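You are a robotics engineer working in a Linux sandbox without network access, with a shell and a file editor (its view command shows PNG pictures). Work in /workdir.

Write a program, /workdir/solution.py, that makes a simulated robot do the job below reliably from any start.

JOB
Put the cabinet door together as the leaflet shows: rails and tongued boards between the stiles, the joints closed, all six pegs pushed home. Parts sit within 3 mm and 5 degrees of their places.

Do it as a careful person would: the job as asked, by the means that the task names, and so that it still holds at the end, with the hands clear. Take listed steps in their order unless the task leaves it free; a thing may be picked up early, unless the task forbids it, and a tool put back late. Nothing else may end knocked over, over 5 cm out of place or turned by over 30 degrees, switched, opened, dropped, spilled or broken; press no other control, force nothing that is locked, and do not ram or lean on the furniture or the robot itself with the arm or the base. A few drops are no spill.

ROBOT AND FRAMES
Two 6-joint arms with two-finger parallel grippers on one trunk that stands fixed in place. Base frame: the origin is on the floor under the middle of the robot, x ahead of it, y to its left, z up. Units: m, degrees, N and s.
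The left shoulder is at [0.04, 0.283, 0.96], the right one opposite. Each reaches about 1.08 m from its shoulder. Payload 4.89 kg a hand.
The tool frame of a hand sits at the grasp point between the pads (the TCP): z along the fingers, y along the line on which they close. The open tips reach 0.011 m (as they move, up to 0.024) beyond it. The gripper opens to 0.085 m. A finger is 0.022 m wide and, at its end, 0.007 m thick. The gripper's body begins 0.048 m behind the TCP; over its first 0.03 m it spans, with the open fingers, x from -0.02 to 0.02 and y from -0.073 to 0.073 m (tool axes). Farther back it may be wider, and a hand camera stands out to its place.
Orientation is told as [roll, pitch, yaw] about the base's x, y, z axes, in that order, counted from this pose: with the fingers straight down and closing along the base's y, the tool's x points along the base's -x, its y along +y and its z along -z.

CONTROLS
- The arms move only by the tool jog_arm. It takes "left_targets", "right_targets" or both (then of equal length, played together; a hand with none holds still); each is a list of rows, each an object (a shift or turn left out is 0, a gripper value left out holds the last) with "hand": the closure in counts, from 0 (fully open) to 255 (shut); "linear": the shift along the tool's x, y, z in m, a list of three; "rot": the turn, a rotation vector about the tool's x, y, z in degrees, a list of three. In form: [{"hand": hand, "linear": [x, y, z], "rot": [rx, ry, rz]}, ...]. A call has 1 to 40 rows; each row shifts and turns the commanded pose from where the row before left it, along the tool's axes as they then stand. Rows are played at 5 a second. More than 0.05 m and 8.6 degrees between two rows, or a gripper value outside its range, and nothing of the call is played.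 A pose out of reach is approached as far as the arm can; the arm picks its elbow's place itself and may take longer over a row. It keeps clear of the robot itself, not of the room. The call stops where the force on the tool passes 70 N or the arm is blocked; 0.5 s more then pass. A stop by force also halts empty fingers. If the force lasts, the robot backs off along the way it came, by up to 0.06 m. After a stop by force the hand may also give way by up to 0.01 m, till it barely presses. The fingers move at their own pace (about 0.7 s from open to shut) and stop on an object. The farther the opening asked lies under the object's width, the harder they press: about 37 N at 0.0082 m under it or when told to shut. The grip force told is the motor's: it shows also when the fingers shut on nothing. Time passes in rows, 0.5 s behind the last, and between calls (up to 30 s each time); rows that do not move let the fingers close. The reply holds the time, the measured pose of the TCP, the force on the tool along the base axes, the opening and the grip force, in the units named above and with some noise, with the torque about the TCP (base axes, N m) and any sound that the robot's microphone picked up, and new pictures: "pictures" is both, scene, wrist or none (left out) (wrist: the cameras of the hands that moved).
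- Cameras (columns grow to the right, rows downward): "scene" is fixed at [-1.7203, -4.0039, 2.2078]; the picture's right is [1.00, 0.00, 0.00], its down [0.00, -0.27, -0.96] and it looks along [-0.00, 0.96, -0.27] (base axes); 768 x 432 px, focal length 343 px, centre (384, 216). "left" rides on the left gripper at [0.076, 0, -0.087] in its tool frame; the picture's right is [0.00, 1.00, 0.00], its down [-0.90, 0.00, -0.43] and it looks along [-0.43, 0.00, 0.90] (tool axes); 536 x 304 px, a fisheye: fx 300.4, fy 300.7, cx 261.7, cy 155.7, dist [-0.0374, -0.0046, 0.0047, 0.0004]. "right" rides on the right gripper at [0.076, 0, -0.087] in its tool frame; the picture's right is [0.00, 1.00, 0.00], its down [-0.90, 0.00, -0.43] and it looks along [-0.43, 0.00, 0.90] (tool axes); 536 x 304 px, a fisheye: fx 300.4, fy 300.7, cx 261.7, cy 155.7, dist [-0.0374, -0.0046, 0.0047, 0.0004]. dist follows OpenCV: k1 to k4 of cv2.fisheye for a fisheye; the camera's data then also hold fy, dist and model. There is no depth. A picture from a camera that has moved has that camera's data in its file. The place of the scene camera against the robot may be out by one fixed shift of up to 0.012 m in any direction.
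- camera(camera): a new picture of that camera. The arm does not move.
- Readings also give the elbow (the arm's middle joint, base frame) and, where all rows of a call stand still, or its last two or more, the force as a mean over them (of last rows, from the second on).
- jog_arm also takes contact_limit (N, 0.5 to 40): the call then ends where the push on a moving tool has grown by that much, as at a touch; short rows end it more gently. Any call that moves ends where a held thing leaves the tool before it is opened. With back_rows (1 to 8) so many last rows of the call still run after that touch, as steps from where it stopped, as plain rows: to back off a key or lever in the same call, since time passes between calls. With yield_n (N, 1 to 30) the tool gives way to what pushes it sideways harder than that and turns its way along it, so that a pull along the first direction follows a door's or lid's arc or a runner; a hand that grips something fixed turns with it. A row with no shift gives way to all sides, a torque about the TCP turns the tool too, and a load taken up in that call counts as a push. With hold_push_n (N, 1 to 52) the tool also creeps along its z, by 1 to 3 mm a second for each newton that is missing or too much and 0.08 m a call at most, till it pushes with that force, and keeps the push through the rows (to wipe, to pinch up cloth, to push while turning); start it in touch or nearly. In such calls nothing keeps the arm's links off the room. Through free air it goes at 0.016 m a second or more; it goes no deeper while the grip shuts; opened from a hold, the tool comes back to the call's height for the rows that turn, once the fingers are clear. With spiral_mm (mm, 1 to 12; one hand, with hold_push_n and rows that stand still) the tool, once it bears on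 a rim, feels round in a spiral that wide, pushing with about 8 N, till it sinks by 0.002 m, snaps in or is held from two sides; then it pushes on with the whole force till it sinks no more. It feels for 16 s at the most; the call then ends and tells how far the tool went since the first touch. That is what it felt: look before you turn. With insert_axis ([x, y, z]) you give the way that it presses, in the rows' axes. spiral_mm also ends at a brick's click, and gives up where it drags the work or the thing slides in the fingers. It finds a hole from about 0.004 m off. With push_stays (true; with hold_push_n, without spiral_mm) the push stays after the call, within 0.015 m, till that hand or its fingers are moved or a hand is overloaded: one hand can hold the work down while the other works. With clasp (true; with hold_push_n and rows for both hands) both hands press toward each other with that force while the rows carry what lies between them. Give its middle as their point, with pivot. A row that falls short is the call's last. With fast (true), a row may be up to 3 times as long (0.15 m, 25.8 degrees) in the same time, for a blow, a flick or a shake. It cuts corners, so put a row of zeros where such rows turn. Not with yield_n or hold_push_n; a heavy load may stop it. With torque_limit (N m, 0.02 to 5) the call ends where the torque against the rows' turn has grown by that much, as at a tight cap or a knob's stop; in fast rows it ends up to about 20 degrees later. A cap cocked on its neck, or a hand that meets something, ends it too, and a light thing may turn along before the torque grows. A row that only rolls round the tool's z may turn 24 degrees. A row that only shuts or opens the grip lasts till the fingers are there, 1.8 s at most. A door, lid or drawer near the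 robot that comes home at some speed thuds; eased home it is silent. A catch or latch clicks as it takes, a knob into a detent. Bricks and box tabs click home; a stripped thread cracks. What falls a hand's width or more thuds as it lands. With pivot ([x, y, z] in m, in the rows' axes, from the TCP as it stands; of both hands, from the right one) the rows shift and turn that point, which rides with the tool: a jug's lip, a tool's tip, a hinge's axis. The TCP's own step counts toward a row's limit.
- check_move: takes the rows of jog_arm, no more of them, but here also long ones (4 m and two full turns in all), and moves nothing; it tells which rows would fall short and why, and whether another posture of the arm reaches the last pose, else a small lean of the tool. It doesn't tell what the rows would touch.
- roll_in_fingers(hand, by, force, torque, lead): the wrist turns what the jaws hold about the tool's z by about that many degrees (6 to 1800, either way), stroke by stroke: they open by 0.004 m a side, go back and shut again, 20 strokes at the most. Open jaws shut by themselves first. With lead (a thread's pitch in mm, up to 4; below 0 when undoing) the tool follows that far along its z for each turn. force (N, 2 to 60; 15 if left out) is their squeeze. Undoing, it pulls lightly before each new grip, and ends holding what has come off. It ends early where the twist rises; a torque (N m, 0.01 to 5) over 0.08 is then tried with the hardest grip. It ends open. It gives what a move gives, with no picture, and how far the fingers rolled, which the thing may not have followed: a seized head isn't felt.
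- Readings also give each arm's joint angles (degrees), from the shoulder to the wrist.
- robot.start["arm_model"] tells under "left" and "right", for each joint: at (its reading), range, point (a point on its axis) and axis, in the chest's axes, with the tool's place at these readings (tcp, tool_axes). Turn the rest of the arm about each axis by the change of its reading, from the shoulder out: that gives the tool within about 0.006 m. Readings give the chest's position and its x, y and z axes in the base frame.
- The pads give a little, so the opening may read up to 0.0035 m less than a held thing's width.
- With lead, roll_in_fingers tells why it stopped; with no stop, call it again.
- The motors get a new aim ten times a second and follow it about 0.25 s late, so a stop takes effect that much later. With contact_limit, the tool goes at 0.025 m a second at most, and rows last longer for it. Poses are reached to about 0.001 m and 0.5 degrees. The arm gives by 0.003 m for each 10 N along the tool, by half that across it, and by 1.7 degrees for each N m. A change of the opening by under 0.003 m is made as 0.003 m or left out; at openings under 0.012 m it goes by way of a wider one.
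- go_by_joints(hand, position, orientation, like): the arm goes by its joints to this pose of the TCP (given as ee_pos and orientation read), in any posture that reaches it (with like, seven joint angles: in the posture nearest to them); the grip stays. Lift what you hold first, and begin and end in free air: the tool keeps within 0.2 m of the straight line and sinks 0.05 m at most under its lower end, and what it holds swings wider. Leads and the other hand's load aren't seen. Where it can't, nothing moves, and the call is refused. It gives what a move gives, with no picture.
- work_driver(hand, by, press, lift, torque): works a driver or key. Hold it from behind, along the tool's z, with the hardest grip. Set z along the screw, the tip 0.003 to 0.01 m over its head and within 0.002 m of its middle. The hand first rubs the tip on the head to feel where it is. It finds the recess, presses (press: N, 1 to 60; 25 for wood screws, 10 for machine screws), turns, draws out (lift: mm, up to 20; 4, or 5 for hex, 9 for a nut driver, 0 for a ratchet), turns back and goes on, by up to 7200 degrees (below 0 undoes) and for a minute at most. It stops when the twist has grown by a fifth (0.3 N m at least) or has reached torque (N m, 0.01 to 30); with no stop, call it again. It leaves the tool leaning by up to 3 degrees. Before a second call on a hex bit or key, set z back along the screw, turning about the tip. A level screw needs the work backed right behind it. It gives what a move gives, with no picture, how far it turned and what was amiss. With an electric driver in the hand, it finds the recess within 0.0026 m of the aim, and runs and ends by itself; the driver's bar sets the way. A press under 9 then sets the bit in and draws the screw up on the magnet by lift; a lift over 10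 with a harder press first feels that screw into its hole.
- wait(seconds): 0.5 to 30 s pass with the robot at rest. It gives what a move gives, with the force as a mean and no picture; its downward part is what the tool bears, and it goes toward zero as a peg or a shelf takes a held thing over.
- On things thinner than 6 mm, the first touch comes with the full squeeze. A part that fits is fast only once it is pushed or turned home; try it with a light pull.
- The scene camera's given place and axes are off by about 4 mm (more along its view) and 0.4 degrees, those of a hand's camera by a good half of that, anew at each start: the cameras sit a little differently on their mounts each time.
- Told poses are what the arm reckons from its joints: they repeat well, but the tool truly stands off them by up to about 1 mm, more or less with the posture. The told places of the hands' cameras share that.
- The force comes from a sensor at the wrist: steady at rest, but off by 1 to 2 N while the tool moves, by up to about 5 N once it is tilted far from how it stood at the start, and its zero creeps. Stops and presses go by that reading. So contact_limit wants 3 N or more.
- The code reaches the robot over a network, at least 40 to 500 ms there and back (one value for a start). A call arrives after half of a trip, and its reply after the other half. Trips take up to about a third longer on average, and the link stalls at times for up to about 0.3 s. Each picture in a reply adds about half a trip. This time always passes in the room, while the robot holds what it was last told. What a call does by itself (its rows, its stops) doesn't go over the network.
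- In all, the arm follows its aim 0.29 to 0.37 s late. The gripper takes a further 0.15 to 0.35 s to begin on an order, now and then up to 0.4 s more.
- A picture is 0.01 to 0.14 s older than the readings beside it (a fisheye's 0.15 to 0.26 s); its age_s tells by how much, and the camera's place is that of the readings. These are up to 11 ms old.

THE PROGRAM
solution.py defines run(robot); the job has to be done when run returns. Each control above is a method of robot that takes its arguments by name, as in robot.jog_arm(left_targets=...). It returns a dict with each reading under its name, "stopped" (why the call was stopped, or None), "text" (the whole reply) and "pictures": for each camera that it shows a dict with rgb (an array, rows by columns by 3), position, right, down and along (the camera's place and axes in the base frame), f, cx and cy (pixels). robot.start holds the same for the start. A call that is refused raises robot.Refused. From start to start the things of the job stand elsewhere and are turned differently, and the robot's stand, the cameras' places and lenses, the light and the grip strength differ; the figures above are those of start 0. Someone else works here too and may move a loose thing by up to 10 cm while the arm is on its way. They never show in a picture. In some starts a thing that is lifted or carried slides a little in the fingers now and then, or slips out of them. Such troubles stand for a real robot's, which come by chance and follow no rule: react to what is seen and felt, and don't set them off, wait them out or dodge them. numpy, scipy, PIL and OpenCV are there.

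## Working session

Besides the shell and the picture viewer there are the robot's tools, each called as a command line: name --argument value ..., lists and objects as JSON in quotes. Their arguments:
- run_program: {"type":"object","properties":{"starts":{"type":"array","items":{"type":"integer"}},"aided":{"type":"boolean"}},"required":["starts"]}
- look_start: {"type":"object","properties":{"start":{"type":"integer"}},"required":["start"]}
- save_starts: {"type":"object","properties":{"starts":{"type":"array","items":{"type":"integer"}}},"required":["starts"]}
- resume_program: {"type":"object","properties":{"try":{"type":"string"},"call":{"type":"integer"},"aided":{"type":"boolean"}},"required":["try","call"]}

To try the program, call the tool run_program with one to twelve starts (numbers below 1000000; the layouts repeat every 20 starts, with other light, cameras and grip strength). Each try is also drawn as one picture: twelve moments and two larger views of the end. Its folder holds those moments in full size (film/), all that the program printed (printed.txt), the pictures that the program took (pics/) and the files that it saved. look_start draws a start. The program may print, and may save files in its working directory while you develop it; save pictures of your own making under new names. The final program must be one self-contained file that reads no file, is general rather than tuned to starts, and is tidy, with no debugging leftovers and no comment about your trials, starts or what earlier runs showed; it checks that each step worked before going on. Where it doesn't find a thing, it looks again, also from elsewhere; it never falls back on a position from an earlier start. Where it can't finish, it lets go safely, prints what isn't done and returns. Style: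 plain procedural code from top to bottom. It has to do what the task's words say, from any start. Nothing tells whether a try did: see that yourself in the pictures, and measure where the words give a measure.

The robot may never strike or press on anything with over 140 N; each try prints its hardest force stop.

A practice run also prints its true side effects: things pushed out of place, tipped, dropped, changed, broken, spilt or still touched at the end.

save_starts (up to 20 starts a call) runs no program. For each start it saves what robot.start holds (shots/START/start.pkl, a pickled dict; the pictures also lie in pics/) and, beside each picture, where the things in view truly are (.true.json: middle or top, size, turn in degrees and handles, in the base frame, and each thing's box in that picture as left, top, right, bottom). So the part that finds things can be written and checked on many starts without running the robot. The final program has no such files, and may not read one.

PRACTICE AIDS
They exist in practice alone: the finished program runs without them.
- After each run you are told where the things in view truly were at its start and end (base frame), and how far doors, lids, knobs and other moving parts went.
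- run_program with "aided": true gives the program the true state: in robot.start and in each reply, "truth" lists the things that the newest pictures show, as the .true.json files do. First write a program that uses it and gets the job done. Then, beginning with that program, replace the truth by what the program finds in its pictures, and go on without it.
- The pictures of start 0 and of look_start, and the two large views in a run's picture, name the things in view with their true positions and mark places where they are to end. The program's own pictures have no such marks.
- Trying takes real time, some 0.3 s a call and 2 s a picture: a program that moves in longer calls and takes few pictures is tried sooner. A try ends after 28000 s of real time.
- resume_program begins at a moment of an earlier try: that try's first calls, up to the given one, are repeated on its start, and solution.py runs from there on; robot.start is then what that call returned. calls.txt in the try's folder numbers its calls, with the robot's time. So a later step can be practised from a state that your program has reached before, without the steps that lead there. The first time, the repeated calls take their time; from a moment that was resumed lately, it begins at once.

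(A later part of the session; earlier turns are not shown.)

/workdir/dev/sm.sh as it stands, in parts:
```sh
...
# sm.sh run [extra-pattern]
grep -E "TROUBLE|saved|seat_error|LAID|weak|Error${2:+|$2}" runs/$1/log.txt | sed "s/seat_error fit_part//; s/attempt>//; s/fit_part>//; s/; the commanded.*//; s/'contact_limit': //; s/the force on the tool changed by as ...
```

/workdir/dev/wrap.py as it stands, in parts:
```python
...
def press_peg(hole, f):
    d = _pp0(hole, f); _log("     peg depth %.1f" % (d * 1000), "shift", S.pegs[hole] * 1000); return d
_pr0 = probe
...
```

run_program --starts '[112,113,114,115,116,117,119,100,102,104,107,118]'

```text
start 112: the program ran to its end; ended at 1287 s after 609 calls; force stops 0; side effects: none; picture: runs/033_start112/film.png
truly, at the start (base frame, m): plain door stile middle [0.864, -0.076, 0.751], turned 123.0 degrees; knobbed door stile middle [0.674, -0.081, 0.764], turned -85.0 degrees; door rail middle [0.894, 0.143, 0.751], turned -102.0 degrees; door rail middle [0.936, 0.247, 0.751], turned -101.0 degrees; door rail middle [0.888, 0.377, 0.751], turned -78.0 degrees; tongued board middle [0.722, -0.335, 0.749], turned -94.0 degrees; tongued board middle [0.766, -0.467, 0.749], turned -91.0 degrees; tongued board middle [0.931, -0.318, 0.749], turned -115.0 degrees; tongued board middle [1.01, -0.445, 0.749], turned -93.0 degrees; door peg middle [0.693, 0.398, 0.768], turned -81.0 degrees; door peg middle [0.699, 0.361, 0.768], turned -81.0 degrees; door peg middle [0.705, 0.323, 0.768], turned -81.0 degrees; door peg middle [0.711, 0.286, 0.768], turned -81.0 degrees; door peg middle [0.717, 0.248, 0.768], turned -81.0 degrees; door peg middle [0.723, 0.211, 0.768], turned -81.0 degrees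; peg block middle [0.708, 0.304, 0.75], turned -81.0 degrees
truly, at the end (base frame, m): plain door stile middle [0.655, -0.017, 0.751], turned 89.0 degrees; knobbed door stile middle [0.819, -0.021, 0.764], turned 89.0 degrees; door rail middle [0.741, 0.129, 0.751], turned -91.0 degrees; door rail middle [0.737, -0.019, 0.751], turned -91.0 degrees; door rail middle [0.734, -0.167, 0.751], turned -91.0 degrees; tongued board middle [0.735, -0.118, 0.749], turned -91.0 degrees; tongued board middle [0.739, 0.081, 0.749], turned -91.0 degrees; tongued board middle [0.736, -0.067, 0.749], turned -91.0 degrees; tongued board middle [0.738, 0.029, 0.749], turned -91.0 degrees; door peg middle [0.811, -0.169, 0.761], turned -117.0 degrees; door peg middle [0.814, -0.021, 0.761], turned -106.0 degrees; door peg middle [0.816, 0.127, 0.761], turned -96.0 degrees; door peg middle [0.658, -0.165, 0.761], turned -121.0 degrees; door peg middle [0.662, -0.018, 0.761], turned -103.0 degrees; door peg middle [0.665, 0.13, 0.761], turned -87.0 degrees; peg block middle [0.708, 0.304, 0.75], turned -81.0 degrees
The door is together, and all six pegs are home.
calls 609 real 1314

start 113: the program ran to its end; ended at 2108 s after 845 calls; force stops 0; side effects: none; picture: runs/033_start113/film.png
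truly, at the start (base frame, m): plain door stile middle [0.92, -0.097, 0.751], turned -74.0 degrees; knobbed door stile middle [0.697, -0.066, 0.764], turned -83.0 degrees; door rail middle [0.841, 0.17, 0.751], turned -85.0 degrees; door rail middle [0.862, 0.258, 0.751], turned -87.0 degrees; door rail middle [0.948, 0.364, 0.751], turned -103.0 degrees; tongued board middle [0.717, -0.302, 0.749], turned -105.0 degrees; tongued board middle [0.709, -0.416, 0.749], turned -76.0 degrees; tongued board middle [0.878, -0.329, 0.749], turned -91.0 degrees; tongued board middle [0.959, -0.431, 0.749], turned -116.0 degrees; door peg middle [0.662, 0.368, 0.768], turned -81.0 degrees; door peg middle [0.668, 0.331, 0.768], turned -81.0 degrees; door peg middle [0.674, 0.293, 0.768], turned -81.0 degrees; door peg middle [0.68, 0.256, 0.768], turned -81.0 degrees; door peg middle [0.686, 0.218, 0.768], turned -81.0 degrees; door peg middle [0.692, 0.181, 0.768], turned -81.0 degrees; peg block middle [0.677, 0.274, 0.75], turned -81.0 degrees
truly, at the end (base frame, m): plain door stile middle [0.646, -0.08, 0.751], turned 91.0 degrees; knobbed door stile middle [0.811, -0.076, 0.764], turned 91.0 degrees; door rail middle [0.725, 0.07, 0.751], turned -88.0 degrees; door rail middle [0.729, -0.078, 0.751], turned -89.0 degrees; door rail middle [0.732, -0.226, 0.751], turned -89.0 degrees; tongued board middle [0.731, -0.178, 0.749], turned -88.0 degrees; tongued board middle [0.726, 0.022, 0.749], turned -88.0 degrees; tongued board middle [0.73, -0.126, 0.749], turned -88.0 degrees; tongued board middle [0.728, -0.029, 0.749], turned -88.0 degrees; door peg middle [0.808, -0.224, 0.761], turned -117.0 degrees; door peg middle [0.805, -0.076, 0.761], turned -107.0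 degrees; door peg middle [0.802, 0.072, 0.761], turned -95.0 degrees; door peg middle [0.656, -0.228, 0.761], turned -111.0 degrees; door peg middle [0.653, -0.08, 0.761], turned -100.0 degrees; door peg middle [0.649, 0.068, 0.761], turned -85.0 degrees; peg block middle [0.677, 0.274, 0.75], turned -81.0 degrees
The door is together, and all six pegs are home.
calls 845 real 2346

start 114: the program ran to its end; ended at 1628 s after 730 calls; force stops 0; side effects: none; picture: runs/033_start114/film.png
truly, at the start (base frame, m): plain door stile middle [0.944, -0.053, 0.751], turned -103.0 degrees; knobbed door stile middle [0.722, -0.104, 0.764], turned -100.0 degrees; door rail middle [0.86, 0.17, 0.751], turned -89.0 degrees; door rail middle [0.881, 0.247, 0.751], turned -101.0 degrees; door rail middle [0.86, 0.375, 0.751], turned -102.0 degrees; tongued board middle [0.75, -0.325, 0.749], turned -88.0 degrees; tongued board middle [0.747, -0.444, 0.749], turned -94.0 degrees; tongued board middle [0.908, -0.316, 0.749], turned -87.0 degrees; tongued board middle [0.977, -0.426, 0.749], turned -68.0 degrees; door peg middle [0.685, 0.382, 0.768], turned -82.0 degrees; door peg middle [0.69, 0.345, 0.768], turned -82.0 degrees; door peg middle [0.696, 0.307, 0.768], turned -82.0 degrees; door peg middle [0.701, 0.269, 0.768], turned -82.0 degrees; door peg middle [0.706, 0.232, 0.768], turned -82.0 degrees; door peg middle [0.712, 0.194, 0.768], turned -82.0 degrees; peg block middle [0.698, 0.288, 0.75], turned -82.0 degrees
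truly, at the end (base frame, m): plain door stile middle [0.64, -0.057, 0.751], turned 85.0 degrees; knobbed door stile middle [0.805, -0.07, 0.764], turned 85.0 degrees; door rail middle [0.735, 0.084, 0.751], turned -95.0 degrees; door rail middle [0.723, -0.063, 0.751], turned -94.0 degrees; door rail middle [0.71, -0.211, 0.751], turned -94.0 degrees; tongued board middle [0.714, -0.162, 0.749], turned -94.0 degrees; tongued board middle [0.731, 0.036, 0.749], turned -94.0 degrees; tongued board middle [0.718, -0.111, 0.749], turned -94.0 degrees; tongued board middle [0.727, -0.015, 0.749], turned -94.0 degrees; door peg middle [0.685, 0.382, 0.768], turned -82.0 degrees; door peg middle [0.69, 0.345, 0.768], turned -82.0 degrees; door peg middle [0.696, 0.307, 0.768], turned -82.0 degrees; door peg middle [0.701, 0.269, 0.768], turned -82.0 degrees; door peg middle [0.706, 0.232, 0.768], turned -82.0 degrees; door peg middle [0.712, 0.194, 0.768], turned -82.0 degrees; peg block middle [0.698, 0.288, 0.75], turned -82.0 degrees
Stopped: a plain stile is not to be found. Not fitted: 1 x knobbed stile, 6 x peg
calls 730 real 1631

start 115: the program ran to its end; ended at 1591 s after 715 calls; force stops 0; side effects: none; picture: runs/033_start115/film.png
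truly, at the start (base frame, m): plain door stile middle [0.941, -0.137, 0.751], turned -88.0 degrees; knobbed door stile middle [0.713, -0.114, 0.764], turned -90.0 degrees; door rail middle [0.91, 0.11, 0.751], turned -101.0 degrees; door rail middle [0.941, 0.207, 0.751], turned -89.0 degrees; door rail middle [0.96, 0.308, 0.751], turned -103.0 degrees; tongued board middle [0.78, -0.368, 0.749], turned -95.0 degrees; tongued board middle [0.773, -0.464, 0.749], turned -88.0 degrees; tongued board middle [0.936, -0.364, 0.749], turned -96.0 degrees; tongued board middle [1.016, -0.465, 0.749], turned 104.0 degrees; door peg middle [0.738, 0.289, 0.768], turned -83.0 degrees; door peg middle [0.743, 0.252, 0.768], turned -83.0 degrees; door peg middle [0.747, 0.214, 0.768], turned -83.0 degrees; door peg middle [0.752, 0.176, 0.768], turned -83.0 degrees; door peg middle [0.756, 0.139, 0.768], turned -83.0 degrees; door peg middle [0.761, 0.101, 0.768], turned -83.0 degrees; peg block middle [0.749, 0.195, 0.75], turned -83.0 degrees
truly, at the end (base frame, m): plain door stile middle [0.699, -0.109, 0.751], turned 84.0 degrees; knobbed door stile middle [0.863, -0.127, 0.764], turned 84.0 degrees; door rail middle [0.797, 0.029, 0.751], turned -96.0 degrees; door rail middle [0.781, -0.118, 0.751], turned -96.0 degrees; door rail middle [0.765, -0.265, 0.751], turned -96.0 degrees; tongued board middle [0.775, -0.165, 0.749], turned -96.0 degrees; tongued board middle [0.791, -0.018, 0.749], turned -96.0 degrees; tongued board middle [0.77, -0.216, 0.749], turned -96.0 degrees; tongued board middle [0.786, -0.07, 0.749], turned 84.0 degrees; door peg middle [0.841, -0.273, 0.761], turned -118.0 degrees; door peg middle [0.873, 0.022, 0.761], turned -91.0 degrees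; door peg middle [0.689, -0.257, 0.761], turned -110.0 degrees; door peg middle [0.705, -0.11, 0.761], turned -100.0 degrees; door peg middle [0.721, 0.037, 0.761], turned -88.0 degrees; peg block middle [0.75, 0.196, 0.75], turned -83.0 degrees
The door is together, and all six pegs are home.
calls 715 real 1611

start 116: the program ran to its end; ended at 1355 s after 627 calls; force stops 0; side effects: none; picture: runs/033_start116/film.png
truly, at the start (base frame, m): plain door stile middle [0.895, -0.113, 0.751], turned 59.0 degrees; knobbed door stile middle [0.727, -0.073, 0.764], turned 88.0 degrees; door rail middle [0.917, 0.143, 0.751], turned -94.0 degrees; door rail middle [0.893, 0.232, 0.751], turned -78.0 degrees; door rail middle [0.897, 0.314, 0.751], turned -89.0 degrees; tongued board middle [0.763, -0.327, 0.749], turned -82.0 degrees; tongued board middle [0.732, -0.454, 0.749], turned -80.0 degrees; tongued board middle [0.985, -0.327, 0.749], turned -84.0 degrees; tongued board middle [0.957, -0.448, 0.749], turned -95.0 degrees; door peg middle [0.722, 0.332, 0.768], turned -103.0 degrees; door peg middle [0.713, 0.295, 0.768], turned -103.0 degrees; door peg middle [0.704, 0.258, 0.768], turned -103.0 degrees; door peg middle [0.696, 0.221, 0.768], turned -103.0 degrees; door peg middle [0.687, 0.184, 0.768], turned -103.0 degrees; door peg middle [0.678, 0.147, 0.768], turned -103.0 degrees; peg block middle [0.7, 0.24, 0.75], turned -103.0 degrees
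truly, at the end (base frame, m): plain door stile middle [0.652, -0.082, 0.751], turned 90.0 degrees; knobbed door stile middle [0.816, -0.082, 0.764], turned 90.0 degrees; door rail middle [0.734, 0.066, 0.751], turned -90.0 degrees; door rail middle [0.734, -0.082, 0.751], turned -90.0 degrees; door rail middle [0.733, -0.23, 0.751], turned -90.0 degrees; tongued board middle [0.733, -0.182, 0.749], turned -90.0 degrees; tongued board middle [0.734, 0.018, 0.749], turned -91.0 degrees; tongued board middle [0.733, -0.13, 0.749], turned -91.0 degrees; tongued board middle [0.733, -0.034, 0.749], turned -90.0 degrees; door peg middle [0.81, -0.23, 0.761], turned -137.0 degrees; door peg middle [0.81, -0.082, 0.761], turned -127.0 degrees; door peg middle [0.657, -0.23, 0.761], turned -132.0 degrees; door peg middle [0.658, -0.082, 0.761], turned -118.0 degrees; door peg middle [0.658, 0.067, 0.761], turned -107.0 degrees; peg block middle [0.7, 0.24, 0.75], turned -103.0 degrees
The door is together, and all six pegs are home.
calls 627 real 1377

start 117: the program ran to its end; ended at 1475 s after 649 calls; force stops 0; side effects: none; picture: runs/033_start117/film.png
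truly, at the start (base frame, m): plain door stile middle [0.941, -0.028, 0.751], turned -124.0 degrees; knobbed door stile middle [0.72, -0.053, 0.764], turned -85.0 degrees; door rail middle [0.893, 0.173, 0.751], turned -91.0 degrees; door rail middle [0.953, 0.248, 0.751], turned -92.0 degrees; door rail middle [0.899, 0.379, 0.751], turned 107.0 degrees; tongued board middle [0.758, -0.304, 0.749], turned -95.0 degrees; tongued board middle [0.786, -0.42, 0.749], turned -114.0 degrees; tongued board middle [0.949, -0.341, 0.749], turned -91.0 degrees; tongued board middle [0.974, -0.443, 0.749], turned -90.0 degrees; door peg middle [0.732, 0.356, 0.768], turned -92.0 degrees; door peg middle [0.731, 0.318, 0.768], turned -92.0 degrees; door peg middle [0.729, 0.28, 0.768], turned -92.0 degrees; door peg middle [0.728, 0.242, 0.768], turned -92.0 degrees; door peg middle [0.727, 0.204, 0.768], turned -92.0 degrees; door peg middle [0.726, 0.166, 0.768], turned -92.0 degrees; peg block middle [0.729, 0.261, 0.75], turned -92.0 degrees
truly, at the end (base frame, m): plain door stile middle [0.694, -0.035, 0.751], turned 74.0 degrees; knobbed door stile middle [0.85, -0.516, 0.764], turned -180.0 degrees; door rail middle [0.815, 0.085, 0.751], turned -105.0 degrees; door rail middle [0.773, -0.058, 0.751], turned -106.0 degrees; door rail middle [0.732, -0.2, 0.751], turned 74.0 degrees; tongued board middle [0.745, -0.153, 0.749], turned -106.0 degrees; tongued board middle [0.801, 0.04, 0.749], turned -105.0 degrees; tongued board middle [0.759, -0.104, 0.749], turned -106.0 degrees; tongued board middle [0.786, -0.01, 0.749], turned -106.0 degrees; door peg middle [0.732, 0.357, 0.768], turned -92.0 degrees; door peg middle [0.731, 0.319, 0.768], turned -92.0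 degrees; door peg middle [0.73, 0.281, 0.768], turned -92.0 degrees; door peg middle [0.729, 0.243, 0.768], turned -92.0 degrees; door peg middle [0.728, 0.205, 0.768], turned -92.0 degrees; door peg middle [0.727, 0.167, 0.768], turned -92.0 degrees; peg block middle [0.729, 0.262, 0.75], turned -92.0 degrees
Stopped: the fingers landed on something. Not fitted: 1 x knobbed stile, 6 x peg
calls 649 real 1392

start 119: the program ran to its end; ended at 1296 s after 641 calls; force stops 0; side effects: none; picture: runs/033_start119/film.png
truly, at the start (base frame, m): plain door stile middle [0.932, -0.054, 0.751], turned -80.0 degrees; knobbed door stile middle [0.749, -0.037, 0.764], turned -98.0 degrees; door rail middle [0.9, 0.211, 0.751], turned -102.0 degrees; door rail middle [0.859, 0.297, 0.751], turned -95.0 degrees; door rail middle [0.913, 0.411, 0.751], turned -62.0 degrees; tongued board middle [0.708, -0.283, 0.749], turned -89.0 degrees; tongued board middle [0.738, -0.377, 0.749], turned -99.0 degrees; tongued board middle [0.957, -0.281, 0.749], turned -85.0 degrees; tongued board middle [0.937, -0.365, 0.749], turned -94.0 degrees; door peg middle [0.726, 0.44, 0.768], turned -90.0 degrees; door peg middle [0.726, 0.402, 0.768], turned -90.0 degrees; door peg middle [0.726, 0.364, 0.768], turned -90.0 degrees; door peg middle [0.725, 0.326, 0.768], turned -90.0 degrees; door peg middle [0.725, 0.288, 0.768], turned -90.0 degrees; door peg middle [0.725, 0.25, 0.768], turned -90.0 degrees; peg block middle [0.725, 0.345, 0.75], turned -90.0 degrees
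truly, at the end (base frame, m): plain door stile middle [0.666, -0.007, 0.751], turned 88.0 degrees; knobbed door stile middle [0.83, -0.013, 0.764], turned 88.0 degrees; door rail middle [0.754, 0.138, 0.751], turned -92.0 degrees; door rail middle [0.748, -0.01, 0.751], turned -92.0 degrees; door rail middle [0.742, -0.158, 0.751], turned -92.0 degrees; tongued board middle [0.744, -0.11, 0.749], turned -92.0 degrees; tongued board middle [0.75, 0.038, 0.749], turned -92.0 degrees; tongued board middle [0.746, -0.058, 0.749], turned -92.0 degrees; tongued board middle [0.752, 0.09, 0.749], turned -92.0 degrees; door peg middle [0.818, -0.161, 0.761], turned -130.0 degrees; door peg middle [0.825, -0.013, 0.761], turned -118.0 degrees; door peg middle [0.83, 0.135, 0.761], turned -103.0 degrees; door peg middle [0.666, -0.155, 0.761], turned -126.0 degrees; door peg middle [0.672, -0.007, 0.761], turned -114.0 degrees; door peg middle [0.678, 0.14, 0.761], turned -101.0 degrees; peg block middle [0.725, 0.345, 0.75], turned -90.0 degrees
The door is together, and all six pegs are home.
calls 641 real 1460

start 100: the program ran to its end; ended at 1537 s after 709 calls; force stops 0; side effects: none; picture: runs/033_start100/film.png
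truly, at the start (base frame, m): plain door stile middle [0.88, -0.103, 0.751], turned 120.0 degrees; knobbed door stile middle [0.683, -0.067, 0.764], turned -87.0 degrees; door rail middle [0.935, 0.172, 0.751], turned -89.0 degrees; door rail middle [0.847, 0.244, 0.751], turned -92.0 degrees; door rail middle [0.83, 0.314, 0.751], turned -92.0 degrees; tongued board middle [0.742, -0.325, 0.749], turned -89.0 degrees; tongued board middle [0.753, -0.444, 0.749], turned -91.0 degrees; tongued board middle [0.912, -0.329, 0.749], turned -94.0 degrees; tongued board middle [0.938, -0.42, 0.749], turned -88.0 degrees; door peg middle [0.671, 0.358, 0.768], turned -87.0 degrees; door peg middle [0.673, 0.32, 0.768], turned -87.0 degrees; door peg middle [0.674, 0.282, 0.768], turned -87.0 degrees; door peg middle [0.676, 0.244, 0.768], turned -87.0 degrees; door peg middle [0.678, 0.207, 0.768], turned -87.0 degrees; door peg middle [0.68, 0.169, 0.768], turned -87.0 degrees; peg block middle [0.675, 0.263, 0.75], turned -87.0 degrees
truly, at the end (base frame, m): plain door stile middle [0.651, -0.059, 0.751], turned 91.0 degrees; knobbed door stile middle [0.815, -0.057, 0.764], turned 91.0 degrees; door rail middle [0.733, -0.058, 0.751], turned -89.0 degrees; door rail middle [0.732, 0.09, 0.751], turned -89.0 degrees; door rail middle [0.735, -0.206, 0.751], turned -89.0 degrees; tongued board middle [0.734, -0.158, 0.749], turned -89.0 degrees; tongued board middle [0.732, -0.01, 0.749], turned -89.0 degrees; tongued board middle [0.734, -0.107, 0.749], turned -89.0 degrees; tongued board middle [0.732, 0.041, 0.749], turned -89.0 degrees; door peg middle [0.811, -0.205, 0.761], turned -121.0 degrees; door peg middle [0.809, -0.057, 0.761], turned -111.0 degrees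; door peg middle [0.808, 0.091, 0.761], turned -99.0 degrees; door peg middle [0.659, -0.207, 0.761], turned -118.0 degrees; door peg middle [0.657, -0.059, 0.761], turned -107.0 degrees; door peg middle [0.656, 0.089, 0.761], turned -90.0 degrees; peg block middle [0.675, 0.263, 0.75], turned -87.0 degrees
The door is together, and all six pegs are home.
calls 709 real 1596

start 102: the program ran to its end; ended at 1441 s after 703 calls; force stops 0; side effects: none; picture: runs/033_start102/film.png
truly, at the start (base frame, m): plain door stile middle [0.873, -0.094, 0.751], turned -108.0 degrees; knobbed door stile middle [0.704, -0.134, 0.764], turned -92.0 degrees; door rail middle [0.868, 0.127, 0.751], turned -91.0 degrees; door rail middle [0.944, 0.201, 0.751], turned -91.0 degrees; door rail middle [0.838, 0.318, 0.751], turned 55.0 degrees; tongued board middle [0.741, -0.358, 0.749], turned -91.0 degrees; tongued board middle [0.728, -0.44, 0.749], turned -101.0 degrees; tongued board middle [0.923, -0.324, 0.749], turned -93.0 degrees; tongued board middle [0.978, -0.467, 0.749], turned -126.0 degrees; door peg middle [0.691, 0.291, 0.768], turned -84.0 degrees; door peg middle [0.695, 0.254, 0.768], turned -84.0 degrees; door peg middle [0.699, 0.216, 0.768], turned -84.0 degrees; door peg middle [0.703, 0.178, 0.768], turned -84.0 degrees; door peg middle [0.707, 0.14, 0.768], turned -84.0 degrees; door peg middle [0.71, 0.102, 0.768], turned -84.0 degrees; peg block middle [0.701, 0.197, 0.75], turned -84.0 degrees
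truly, at the end (base frame, m): plain door stile middle [0.653, -0.12, 0.751], turned 88.0 degrees; knobbed door stile middle [0.817, -0.127, 0.764], turned 88.0 degrees; door rail middle [0.741, 0.024, 0.751], turned -92.0 degrees; door rail middle [0.735, -0.124, 0.751], turned -92.0 degrees; door rail middle [0.729, -0.272, 0.751], turned 88.0 degrees; tongued board middle [0.73, -0.223, 0.749], turned -92.0 degrees; tongued board middle [0.739, -0.024, 0.749], turned -92.0 degrees; tongued board middle [0.732, -0.171, 0.749], turned 87.0 degrees; tongued board middle [0.737, -0.075, 0.749], turned -92.0 degrees; door peg middle [0.805, -0.275, 0.761], turned -121.0 degrees; door peg middle [0.817, 0.02, 0.761], turned -95.0 degrees; door peg middle [0.653, -0.268, 0.761], turned -112.0 degrees; door peg middle [0.659, -0.121, 0.761], turned -100.0 degrees; door peg middle [0.665, 0.027, 0.761], turned -85.0 degrees; peg block middle [0.701, 0.197, 0.75], turned -84.0 degrees
The door is together, and all six pegs are home.
calls 703 real 1534

start 104: the program ran to its end; ended at 1426 s after 624 calls; force stops 0; side effects: none; picture: runs/033_start104/film.png
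truly, at the start (base frame, m): plain door stile middle [0.924, -0.115, 0.751], turned -128.0 degrees; knobbed door stile middle [0.727, -0.063, 0.764], turned -84.0 degrees; door rail middle [0.892, 0.138, 0.751], turned 118.0 degrees; door rail middle [0.913, 0.25, 0.751], turned -93.0 degrees; door rail middle [0.904, 0.354, 0.751], turned -74.0 degrees; tongued board middle [0.721, -0.343, 0.749], turned -88.0 degrees; tongued board middle [0.727, -0.421, 0.749], turned -82.0 degrees; tongued board middle [0.891, -0.311, 0.749], turned -91.0 degrees; tongued board middle [0.952, -0.431, 0.749], turned -100.0 degrees; door peg middle [0.683, 0.385, 0.768], turned -85.0 degrees; door peg middle [0.687, 0.347, 0.768], turned -85.0 degrees; door peg middle [0.69, 0.309, 0.768], turned -85.0 degrees; door peg middle [0.694, 0.271, 0.768], turned -85.0 degrees; door peg middle [0.697, 0.233, 0.768], turned -85.0 degrees; door peg middle [0.7, 0.196, 0.768], turned -85.0 degrees; peg block middle [0.692, 0.29, 0.75], turned -85.0 degrees
truly, at the end (base frame, m): plain door stile middle [0.653, -0.034, 0.751], turned 91.0 degrees; knobbed door stile middle [0.817, -0.032, 0.764], turned 91.0 degrees; door rail middle [0.733, 0.115, 0.751], turned 91.0 degrees; door rail middle [0.735, -0.033, 0.751], turned -89.0 degrees; door rail middle [0.737, -0.181, 0.751], turned -89.0 degrees; tongued board middle [0.735, -0.082, 0.749], turned -89.0 degrees; tongued board middle [0.733, 0.067, 0.749], turned -89.0 degrees; tongued board middle [0.736, -0.133, 0.749], turned -89.0 degrees; tongued board middle [0.734, 0.015, 0.749], turned -89.0 degrees; door peg middle [0.813, -0.18, 0.761], turned -121.0 degrees; door peg middle [0.811, -0.032, 0.761], turned -109.0 degrees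; door peg middle [0.809, 0.116, 0.761], turned -97.0 degrees; door peg middle [0.661, -0.182, 0.761], turned -117.0 degrees; door peg middle [0.659, -0.034, 0.761], turned -106.0 degrees; door peg middle [0.657, 0.114, 0.761], turned -92.0 degrees; peg block middle [0.692, 0.29, 0.75], turned -85.0 degrees
The door is together, and all six pegs are home.
calls 624 real 1427

start 107: the program ran to its end; ended at 1381 s after 712 calls; force stops 0; side effects: none; picture: runs/033_start107/film.png
truly, at the start (base frame, m): plain door stile middle [0.893, -0.072, 0.751], turned -38.0 degrees; knobbed door stile middle [0.67, -0.103, 0.764], turned -93.0 degrees; door rail middle [0.955, 0.123, 0.751], turned -86.0 degrees; door rail middle [0.881, 0.211, 0.751], turned -91.0 degrees; door rail middle [0.895, 0.312, 0.751], turned -87.0 degrees; tongued board middle [0.707, -0.353, 0.749], turned -79.0 degrees; tongued board middle [0.738, -0.482, 0.749], turned -72.0 degrees; tongued board middle [1.011, -0.251, 0.749], turned -101.0 degrees; tongued board middle [0.948, -0.501, 0.749], turned -66.0 degrees; door peg middle [0.69, 0.301, 0.768], turned -86.0 degrees; door peg middle [0.692, 0.263, 0.768], turned -86.0 degrees; door peg middle [0.695, 0.225, 0.768], turned -86.0 degrees; door peg middle [0.697, 0.187, 0.768], turned -86.0 degrees; door peg middle [0.7, 0.149, 0.768], turned -86.0 degrees; door peg middle [0.702, 0.111, 0.768], turned -86.0 degrees; peg block middle [0.696, 0.206, 0.75], turned -86.0 degrees
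truly, at the end (base frame, m): plain door stile middle [0.649, -0.113, 0.751], turned 88.0 degrees; knobbed door stile middle [0.813, -0.12, 0.764], turned 88.0 degrees; door rail middle [0.731, -0.117, 0.751], turned -92.0 degrees; door rail middle [0.737, 0.031, 0.751], turned -92.0 degrees; door rail middle [0.724, -0.264, 0.751], turned -93.0 degrees; tongued board middle [0.726, -0.216, 0.749], turned -92.0 degrees; tongued board middle [0.735, -0.017, 0.749], turned -92.0 degrees; tongued board middle [0.728, -0.165, 0.749], turned 88.0 degrees; tongued board middle [0.732, -0.068, 0.749], turned -92.0 degrees; door peg middle [0.8, -0.268, 0.761], turned -124.0 degrees; door peg middle [0.807, -0.12, 0.761], turned -116.0 degrees; door peg middle [0.813, 0.027, 0.761], turned -99.0 degrees; door peg middle [0.648, -0.261, 0.761], turned -114.0 degrees; door peg middle [0.655, -0.113, 0.761], turned -100.0 degrees; door peg middle [0.661, 0.035, 0.761], turned -89.0 degrees; peg block middle [0.696, 0.203, 0.75], turned -86.0 degrees
The door is together, and all six pegs are home.
calls 712 real 1444

start 118: the program ran to its end; ended at 1308 s after 651 calls; force stops 0; side effects: none; picture: runs/033_start118/film.png
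truly, at the start (base frame, m): plain door stile middle [0.729, 0.521, 0.751], turned -32.0 degrees; knobbed door stile middle [0.648, 0.359, 0.764], turned 114.0 degrees; door rail middle [0.559, 0.658, 0.751], turned -44.0 degrees; door rail middle [0.501, 0.711, 0.751], turned -52.0 degrees; door rail middle [0.478, 0.829, 0.751], turned -47.0 degrees; tongued board middle [0.839, 0.215, 0.749], turned -43.0 degrees; tongued board middle [0.884, 0.142, 0.749], turned -34.0 degrees; tongued board middle [0.98, 0.387, 0.749], turned -39.0 degrees; tongued board middle [1.086, 0.35, 0.749], turned -23.0 degrees; door peg middle [0.337, 0.675, 0.768], turned -60.0 degrees; door peg middle [0.356, 0.642, 0.768], turned -60.0 degrees; door peg middle [0.375, 0.609, 0.768], turned -60.0 degrees; door peg middle [0.394, 0.576, 0.768], turned -60.0 degrees; door peg middle [0.414, 0.543, 0.768], turned -60.0 degrees; door peg middle [0.433, 0.511, 0.768], turned -60.0 degrees; peg block middle [0.385, 0.593, 0.75], turned -60.0 degrees
truly, at the end (base frame, m): plain door stile middle [0.614, 0.319, 0.751], turned 137.0 degrees; knobbed door stile middle [0.725, 0.44, 0.764], turned 137.0 degrees; door rail middle [0.561, 0.48, 0.751], turned -43.0 degrees; door rail middle [0.67, 0.38, 0.751], turned -43.0 degrees; door rail middle [0.779, 0.28, 0.751], turned -43.0 degrees; tongued board middle [0.743, 0.313, 0.749], turned -42.0 degrees; tongued board middle [0.596, 0.447, 0.749], turned -43.0 degrees; tongued board middle [0.704, 0.347, 0.749], turned -43.0 degrees; tongued board middle [0.633, 0.413, 0.749], turned -43.0 degrees; door peg middle [0.83, 0.335, 0.761], turned -108.0 degrees; door peg middle [0.721, 0.436, 0.761], turned -96.0 degrees; door peg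 middle [0.727, 0.224, 0.761], turned -100.0 degrees; door peg middle [0.618, 0.324, 0.761], turned -89.0 degrees; door peg middle [0.51, 0.424, 0.761], turned -74.0 degrees; peg block middle [0.384, 0.593, 0.75], turned -60.0 degrees
The door is together, and all six pegs are home.
calls 651 real 1444
```

```bash
cd /workdir; for r in runs/033_*; do echo "== $r"; grep -E "TROUBLE|LAID|left the tool" $r/log.txt | sed -E 's/(attempt|fit_part|assemble|set_peg)>//g; s/\[[-0-9., ]+\]//g; s/; the commanded.*//' | cut -c1-170 | uniq -c | head -14; grep -E "probe [-0-9]|peg depth" $r/log.txt | sed 's/ shift.*//; s/peg depth/D/; s/probe/p/' | tr -s ' ' | tr '\n' ';'; echo; done
```

```text
== runs/033_start100
      1 98 t=231 press L 11    F  w 0.0132   ['stopped in row 8 (right hand): the held thing left the tool
      1 141 t=323 press R 12    F  w 0.0127   ['stopped in row 9 (left hand): the held thing left the tool
      1 189 t=432 press R 12    F  w 0.0127   ['stopped in row 8 (left hand): the held thing left the tool
      1 204 t=469 press R 12    F  w 0.0135   ['stopped in row 8 (left hand): the held thing left the tool
      1 252 t=570 press R 10    F  w 0.02   ['stopped in row 7 (left hand): the held thing left the tool
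      1 302 t=671 press R 10    F  w 0.02   ['stopped in row 7 (left hand): the held thing left the tool
      1   !! TROUBLE take_for_sliding>grip>grip>close_in the fingers landed on something
      1 462 t=1014 press R 10    F  w 0.0205   ['stopped in row 7 (left hand): the held thing left the tool
      1 480 t=1055 travel>park>way_to>stand_back L 8    F  w 0.0699   ['stopped in row 6 (left hand): the held thing left the tool
      1 495 t=1091 square_rails>press L 12    F  w 0.014   ['stopped in row 9 (right hand): the held thing left the tool
      1 542 t=1197 travel>park>way_to>stand_back L 8    F  w 0.0699   ['stopped in row 6 (left hand): the held thing left the tool
 p 2.9; D 19.7; p 2.2; D 20.5; p 2.6; D 20.5; p 2.6; D 20.3; p 2.6; D 19.6; p 2.9; D 19.6;
== runs/033_start102
      1 98 t=223 press L 12    F  w 0.0132   ['stopped in row 10 (right hand): the held thing left the tool
      1 145 t=320 press R 12    F  w 0.0132   ['stopped in row 9 (left hand): the held thing left the tool
      1 205 t=452 press R 12    F  w 0.0132   ['stopped in row 7 (left hand): the held thing left the tool
      1 253 t=554 press R 10    F  w 0.0204   ['stopped in row 5 (left hand): the held thing left the tool
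      1 344 t=732 press R 10    F  w 0.0204   ['stopped in row 7 (left hand): the held thing left the tool
      1 362 t=772 square_rails>press R 12    F  w 0.0129   ['stopped in row 8 (left hand): the held thing left the tool
      1 404 t=857 press R 4    F  w 0.0204   ['stopped in row 1 (left hand): the held thing left the tool
      1 407 t=863 press R 10    F  w 0.0204   ['stopped in row 6 (left hand): the held thing left the tool
      1 490 t=1027 press R 10    F  w 0.0204   ['stopped in row 6 (left hand): the held thing left the tool
      1 539 t=1135 press R 12    F  w 0.0165   ['stopped in row 9 (left hand): the held thing left the tool
 p 2.1; D 19.6; p 4.2; D 19.4; p 3.2; D 19.6; p 1.6; D 18.9; p 2.1; D 19.8; p 2.6; D 19.7;
== runs/033_start104
      1 87 t=224 feed>let_go>set_fingers L 1    F  w 0.0513   ['stopped in row 1 (right hand): the held thing left the tool
      1 98 t=248 press L 12    F  w 0.0133   ['stopped in row 9 (right hand): the held thing left the tool
      1   !! TROUBLE take_for_sliding>grip>grip>close_in the fingers landed on something
      1 161 t=385 feed>let_go>set_fingers R 1    F  w 0.0513   ['stopped in row 1 (left hand): the held thing left the tool
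      1 171 t=406 press R 12    F  w 0.0133   ['stopped in row 9 (left hand): the held thing left the tool
      1 219 t=522 press R 12    F  w 0.0133   ['stopped in row 9 (left hand): the held thing left the tool
      1 262 t=618 press R 10    F  w 0.0205   ['stopped in row 7 (left hand): the held thing left the tool
      1 311 t=726 press R 10    F  w 0.0205   ['stopped in row 7 (left hand): the held thing left the tool
      1 358 t=835 press L 10    F  w 0.0205   ['stopped in row 6 (right hand): the held thing left the tool
      1 409 t=954 press L 10    F  w 0.0205   ['stopped in row 7 (right hand): the held thing left the tool
      1 459 t=1074 travel>park>way_to>stand_back L 8    F  w 0.0699   ['stopped in row 6 (left hand): the held thing left the tool
 p 2.1; D 20.8; p 3.7; D 20.9; p 2.3; D 20.6; p 3.5; D 20.6; p 2.9; D 20.7; p 3.2; D 19.9;
== runs/033_start107
      1   !! TROUBLE grip>grip>hover_over>look_here the plain stile is not where it was
      1 93 t=202 feed>let_go>set_fingers L 1    F  w 0.0512   ['stopped in row 1 (right hand): the held thing left the tool
      1 103 t=221 press L 12    F  w 0.0133   ['stopped in row 9 (right hand): the held thing left the tool
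      1 146 t=304 press R 12    F  w 0.0133   ['stopped in row 9 (left hand): the held thing left the tool
      1 180 t=375 feed>let_go>set_fingers R 1    F  w 0.0512   ['stopped in row 1 (left hand): the held thing left the tool
      1 190 t=394 press R 12    F  w 0.0133   ['stopped in row 9 (left hand): the held thing left the tool
      1 250 t=514 press R 10    F  w 0.0205   ['stopped in row 7 (left hand): the held thing left the tool
      1 337 t=676 press R 10    F  w 0.0205   ['stopped in row 7 (left hand): the held thing left the tool
      1 355 t=714 square_rails>press R 12    F  w 0.0133   ['stopped in row 9 (left hand): the held thing left the tool
      1 479 t=948 press R 10    F  w 0.0205   ['stopped in row 7 (left hand): the held thing left the tool
      1 497 t=986 square_rails>press R 13    F  w 0.0136   ['stopped in row 10 (left hand): the held thing left the tool
      1 544 t=1086 press R 12    F  w 0.0167   ['stopped in row 4 (left hand): the held thing left the tool
 p 3.9; D 19.8; p 4.2; D 19.7; p 2.7; D 19.7; p 2.0; D 19.9; p 2.6; D 19.8; p 2.6; D 19.5;
== runs/033_start112
      1 98 t=230 press L 12    F  w 0.0133   ['stopped in row 10 (right hand): the held thing left the tool
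      1 131 t=300 feed>let_go>set_fingers R 1    F  w 0.0513   ['stopped in row 1 (left hand): the held thing left the tool
      1 141 t=323 press R 11    F  w 0.0133   ['stopped in row 8 (left hand): the held thing left the tool
      1   !! TROUBLE carry>grip>grip>close_in the fingers landed on something
      1 184 t=412 feed>let_go>set_fingers R 1    F  w 0.0513   ['stopped in row 1 (left hand): the held thing left the tool
      1 194 t=434 press R 11    F  w 0.0133   ['stopped in row 9 (left hand): the held thing left the tool
      1 238 t=525 press R 11    F  w 0.0203   ['stopped in row 6 (left hand): the held thing left the tool
      1 288 t=628 press R 10    F  w 0.0203   ['stopped in row 7 (left hand): the held thing left the tool
      1 339 t=739 press L 10    F  w 0.0203   ['stopped in row 8 (right hand): the held thing left the tool
      1 386 t=843 press L 10    F  w 0.0203   ['stopped in row 8 (right hand): the held thing left the tool
      1 435 t=954 press R 12    F  w 0.0168   ['stopped in row 10 (left hand): the held thing left the tool
 p 2.3; D 19.2; p 1.6; D 19.5; p 2.3; D 19.6; p 3.8; D 19.6; p 1.7; D 19.4; p 2.8; D 19.3;
== runs/033_start113
      1 88 t=236 feed>let_go>set_fingers L 1    F  w 0.0513   ['stopped in row 1 (right hand): the held thing left the tool
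      1 98 t=263 press L 11    F  w 0.0133   ['stopped in row 8 (right hand): the held thing left the tool
      1 131 t=342 feed>let_go>set_fingers R 1    F  w 0.0513   ['stopped in row 1 (left hand): the held thing left the tool
      1 141 t=367 press R 12    F  w 0.0133   ['stopped in row 9 (left hand): the held thing left the tool
      1 189 t=486 press R 12    F  w 0.0133   ['stopped in row 9 (left hand): the held thing left the tool
      1 330 t=818 press L 10    F  w 0.0204   ['stopped in row 7 (right hand): the held thing left the tool
      1 379 t=933 press R 10    F  w 0.0204   ['stopped in row 8 (left hand): the held thing left the tool
      1 426 t=1047 press R 12    F  w 0.0163   ['stopped in row 5 (left hand): the held thing left the tool
      1 443 t=1095 press L 12    F  w 0.0167   ['stopped in row 9 (right hand): the held thing left the tool
      1 459 t=1138 press L 12    F  w 0.0163   ['stopped in row 7 (right hand): the held thing left the tool
      1 475 t=1181 press L 12    F  w 0.016   ['stopped in row 9 (right hand): the held thing left the tool
      1 491 t=1226 press L 12    F  w 0.0163   ['stopped in row 8 (right hand): the held thing left the tool
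      1 508 t=1271 press L 13    F  w 0.016   ['stopped in row 9 (right hand): the held thing left the tool
      1 524 t=1316 press L 13    F  w 0.0163   ['stopped in row 10 (right hand): the held thing left the tool
 p 1.7; D 19.6; p 3.1; D 20.1; p -0.1; p 0.0; p 2.4; D 20.0; p 3.9; D 20.3; p 2.3; D 19.9; p 2.3; D 19.9;
== runs/033_start114
      1 99 t=230 press L 11    F  w 0.0133   ['stopped in row 8 (right hand): the held thing left the tool
      1   !! TROUBLE carry>carry>grip>grip the rail is not in the fingers as it should be
      1 154 t=337 press R 12    F  w 0.0133   ['stopped in row 9 (left hand): the held thing left the tool
      1 167 t=364 carry>lay_down>travel>follow L 23    F  w 0.0 g4  ['stopped in row 7 (left hand): the held thing left the tool
      1   !! TROUBLE carry>lay_down>travel>follow the rail slipped out of the fingers
      1 215 t=470 press R 12    F  w 0.0133   ['stopped in row 9 (left hand): the held thing left the tool
      1 306 t=651 press R 10    F  w 0.0203   ['stopped in row 6 (left hand): the held thing left the tool
      1 352 t=748 press L 10    F  w 0.0203   ['stopped in row 7 (right hand): the held thing left the tool
      1 436 t=916 press R 10    F  w 0.0203   ['stopped in row 8 (left hand): the held thing left the tool
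      1 483 t=1018 press R 12    F  w 0.0165   ['stopped in row 8 (left hand): the held thing left the tool
      1 497 t=1051 press L 5    F  w 0.0168  ('oF', , 0.7592) ['stopped in row 5 (right hand): the held thing left the tool
      1 500 t=1059 press L 11    F  w 0.0168   ['stopped in row 7 (right hand): the held thing left the tool
      1   !! TROUBLE inspect>relocate_door the door is not where it was
      7   !! TROUBLE find_lost a plain stile is not to be found

== runs/033_start115
      1   !! TROUBLE carry>grip>grip>close_in the fingers landed on something
      1 106 t=258 press L 12    F  w 0.0132   ['stopped in row 10 (right hand): the held thing left the tool
      1 118 t=283 carry>lay_down>travel>follow L 17    F  w 0.0 g22  ['stopped in row 5 (left hand): the held thing left the tool
      1   !! TROUBLE carry>lay_down>travel>follow the rail slipped out of the fingers
      1 131 t=315 carry>lay_down>travel>follow L 17    F  w 0.018 g2  ['stopped in row 14 (left hand): the held thing left the tool
      1   !! TROUBLE carry>lay_down>travel>follow the rail slipped out of the fingers
      1 173 t=404 press R 12    F  w 0.0132   ['stopped in row 8 (left hand): the held thing left the tool
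      1 279 t=651 press R 5    F  w 0.0204   ['stopped in row 1 (left hand): the held thing left the tool
      1 293 t=683 carry>lay_down>travel>follow R 15    F  w 0.0016 g2  ['stopped in row 5 (right hand): the held thing left the tool
      1   !! TROUBLE carry>lay_down>travel>follow the board slipped out of the fingers
      1 378 t=864 press R 10    F  w 0.0204  ('oF', , 0.7627) ['stopped in row 6 (left hand): the held thing left the tool
      1 395 t=905 square_rails>press R 12    F  w 0.0132   ['stopped in row 8 (left hand): the held thing left the tool
      1 443 t=1012 press R 10    F  w 0.0204   ['stopped in row 7 (left hand): the held thing left the tool
      1 493 t=1122 press R 11    F  w 0.0204   ['stopped in row 9 (left hand): the held thing left the tool
 p 4.1; D 19.8; p 2.5; D 19.8; p 3.0; D 19.7; p 1.6; D 19.6; p 3.8; D 19.7; p 2.9; D 19.9;
== runs/033_start116
      1 98 t=234 press L 11    F  w 0.0132   ['stopped in row 8 (right hand): the held thing left the tool
      1 141 t=328 press R 12    F  w 0.0132   ['stopped in row 9 (left hand): the held thing left the tool
      1 189 t=439 press R 12    F  w 0.0132   ['stopped in row 8 (left hand): the held thing left the tool
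      1   !! TROUBLE feed>take_for_sliding>grip>grip the board is not in the fingers as it should be
      1 313 t=695 press R 10    F  w 0.0204   ['stopped in row 6 (left hand): the held thing left the tool
      1 359 t=796 press L 10    F  w 0.0204   ['stopped in row 7 (right hand): the held thing left the tool
      1 408 t=898 press R 10    F  w 0.0204   ['stopped in row 7 (left hand): the held thing left the tool
      1 456 t=1010 press R 11    F  w 0.0163   ['stopped in row 7 (left hand): the held thing left the tool
 p 1.8; D 19.4; p 3.0; D 19.4; p 2.6; D 19.3; p 3.3; D 19.1; p 2.8; D 19.6; p 2.6; D 19.5;
== runs/033_start117
      1   !! TROUBLE carry>grip>grip>close_in the fingers landed on something
      1 97 t=220 feed>let_go>set_fingers L 1    F  w 0.0513   ['stopped in row 1 (right hand): the held thing left the tool
      1 107 t=241 press L 12    F  w 0.0132   ['stopped in row 9 (right hand): the held thing left the tool
      1 140 t=309 feed>let_go>set_fingers R 1    F  w 0.0513   ['stopped in row 1 (left hand): the held thing left the tool
      1 150 t=331 press R 12    F  w 0.0132   ['stopped in row 9 (left hand): the held thing left the tool
      1 184 t=406 feed>let_go>set_fingers R 1    F  w 0.0513   ['stopped in row 1 (left hand): the held thing left the tool
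      1 199 t=442 press R 12    F  w 0.0132   ['stopped in row 9 (left hand): the held thing left the tool
      1 215 t=479 press R 12    F  w 0.0135   ['stopped in row 9 (left hand): the held thing left the tool
      1 258 t=565 press R 10    F  w 0.0197   ['stopped in row 7 (left hand): the held thing left the tool
      1 349 t=747 press R 10    F  w 0.0197   ['stopped in row 4 (left hand): the held thing left the tool
      1 367 t=787 square_rails>press R 13    F  w 0.0135   ['stopped in row 10 (left hand): the held thing left the tool
      1 414 t=889 press L 4    F  w 0.0192  ('oF', , 0.7587) ['stopped in row 4 (right hand): the held thing left the tool
      1 417 t=896 press L 10    F  w 0.0197  ('oF', , 0.7617) ['stopped in row 7 (right hand): the held thing left the tool
      1 457 t=978 feed>thread_board>slide R 6 {'contact_limit': 10}   F  w 0.0513 g22  ['stopped in row 4 (left hand): the held thing left the tool

== runs/033_start118
      1 98 t=226 feed>let_go>set_fingers L 1    F  w 0.0507   ['stopped in row 1 (right hand): the held thing left the tool
      1 108 t=246 press L 12    F  w 0.0127   ['stopped in row 9 (right hand): the held thing left the tool
      1 150 t=328 press L 12    F  w 0.0127   ['stopped in row 8 (right hand): the held thing left the tool
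      1 182 t=392 feed>let_go>set_fingers L 1    F  w 0.0507   ['stopped in row 1 (right hand): the held thing left the tool
      1 192 t=414 press L 12    F  w 0.0127   ['stopped in row 9 (right hand): the held thing left the tool
      1 247 t=523 press L 10    F  w 0.0199   ['stopped in row 7 (right hand): the held thing left the tool
      1 329 t=682 press L 10    F  w 0.0199   ['stopped in row 7 (right hand): the held thing left the tool
      1 347 t=721 square_rails>press L 12    F  w 0.0131   ['stopped in row 9 (right hand): the held thing left the tool
      1 390 t=807 press L 10    F  w 0.0199   ['stopped in row 7 (right hand): the held thing left the tool
      1   !! TROUBLE bring>drag>look_here the board is not where it was
      1 447 t=920 press L 10    F  w 0.0203   ['stopped in row 7 (right hand): the held thing left the tool
      1 492 t=1012 press L 12    F  w 0.0163   ['stopped in row 7 (right hand): the held thing left the tool
 p 2.7; D 19.6; p 2.6; D 19.8; p 3.3; D 19.5; p 3.2; D 19.5; p 3.7; D 19.7; p 2.4; D 19.4;
== runs/033_start119
      1      LAID OFF plain stile 
      1 101 t=229 press L 11    F  w 0.0131   ['stopped in row 7 (right hand): the held thing left the tool
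      1 144 t=313 press R 12    F  w 0.0131   ['stopped in row 8 (left hand): the held thing left the tool
      1 188 t=406 press R 12    F  w 0.0131   ['stopped in row 9 (left hand): the held thing left the tool
      1 231 t=489 press R 10    F  w 0.0203   ['stopped in row 7 (left hand): the held thing left the tool
      1 276 t=573 press R 10    F  w 0.0203   ['stopped in row 7 (left hand): the held thing left the tool
      1 326 t=676 press L 10    F  w 0.0203   ['stopped in row 7 (right hand): the held thing left the tool
      1 410 t=845 press L 10    F  w 0.0203   ['stopped in row 7 (right hand): the held thing left the tool
      1 429 t=889 square_rails>press L 13    F  w 0.0137   ['stopped in row 10 (right hand): the held thing left the tool
      1 475 t=989 press R 12    F  w 0.0163   ['stopped in row 11 (left hand): the held thing left the tool
 p 4.1; D 19.6; p 2.6; D 19.6; p 3.0; D 19.8; p 1.7; D 19.7; p 2.8; D 19.5; p 2.4; D 19.8;
```

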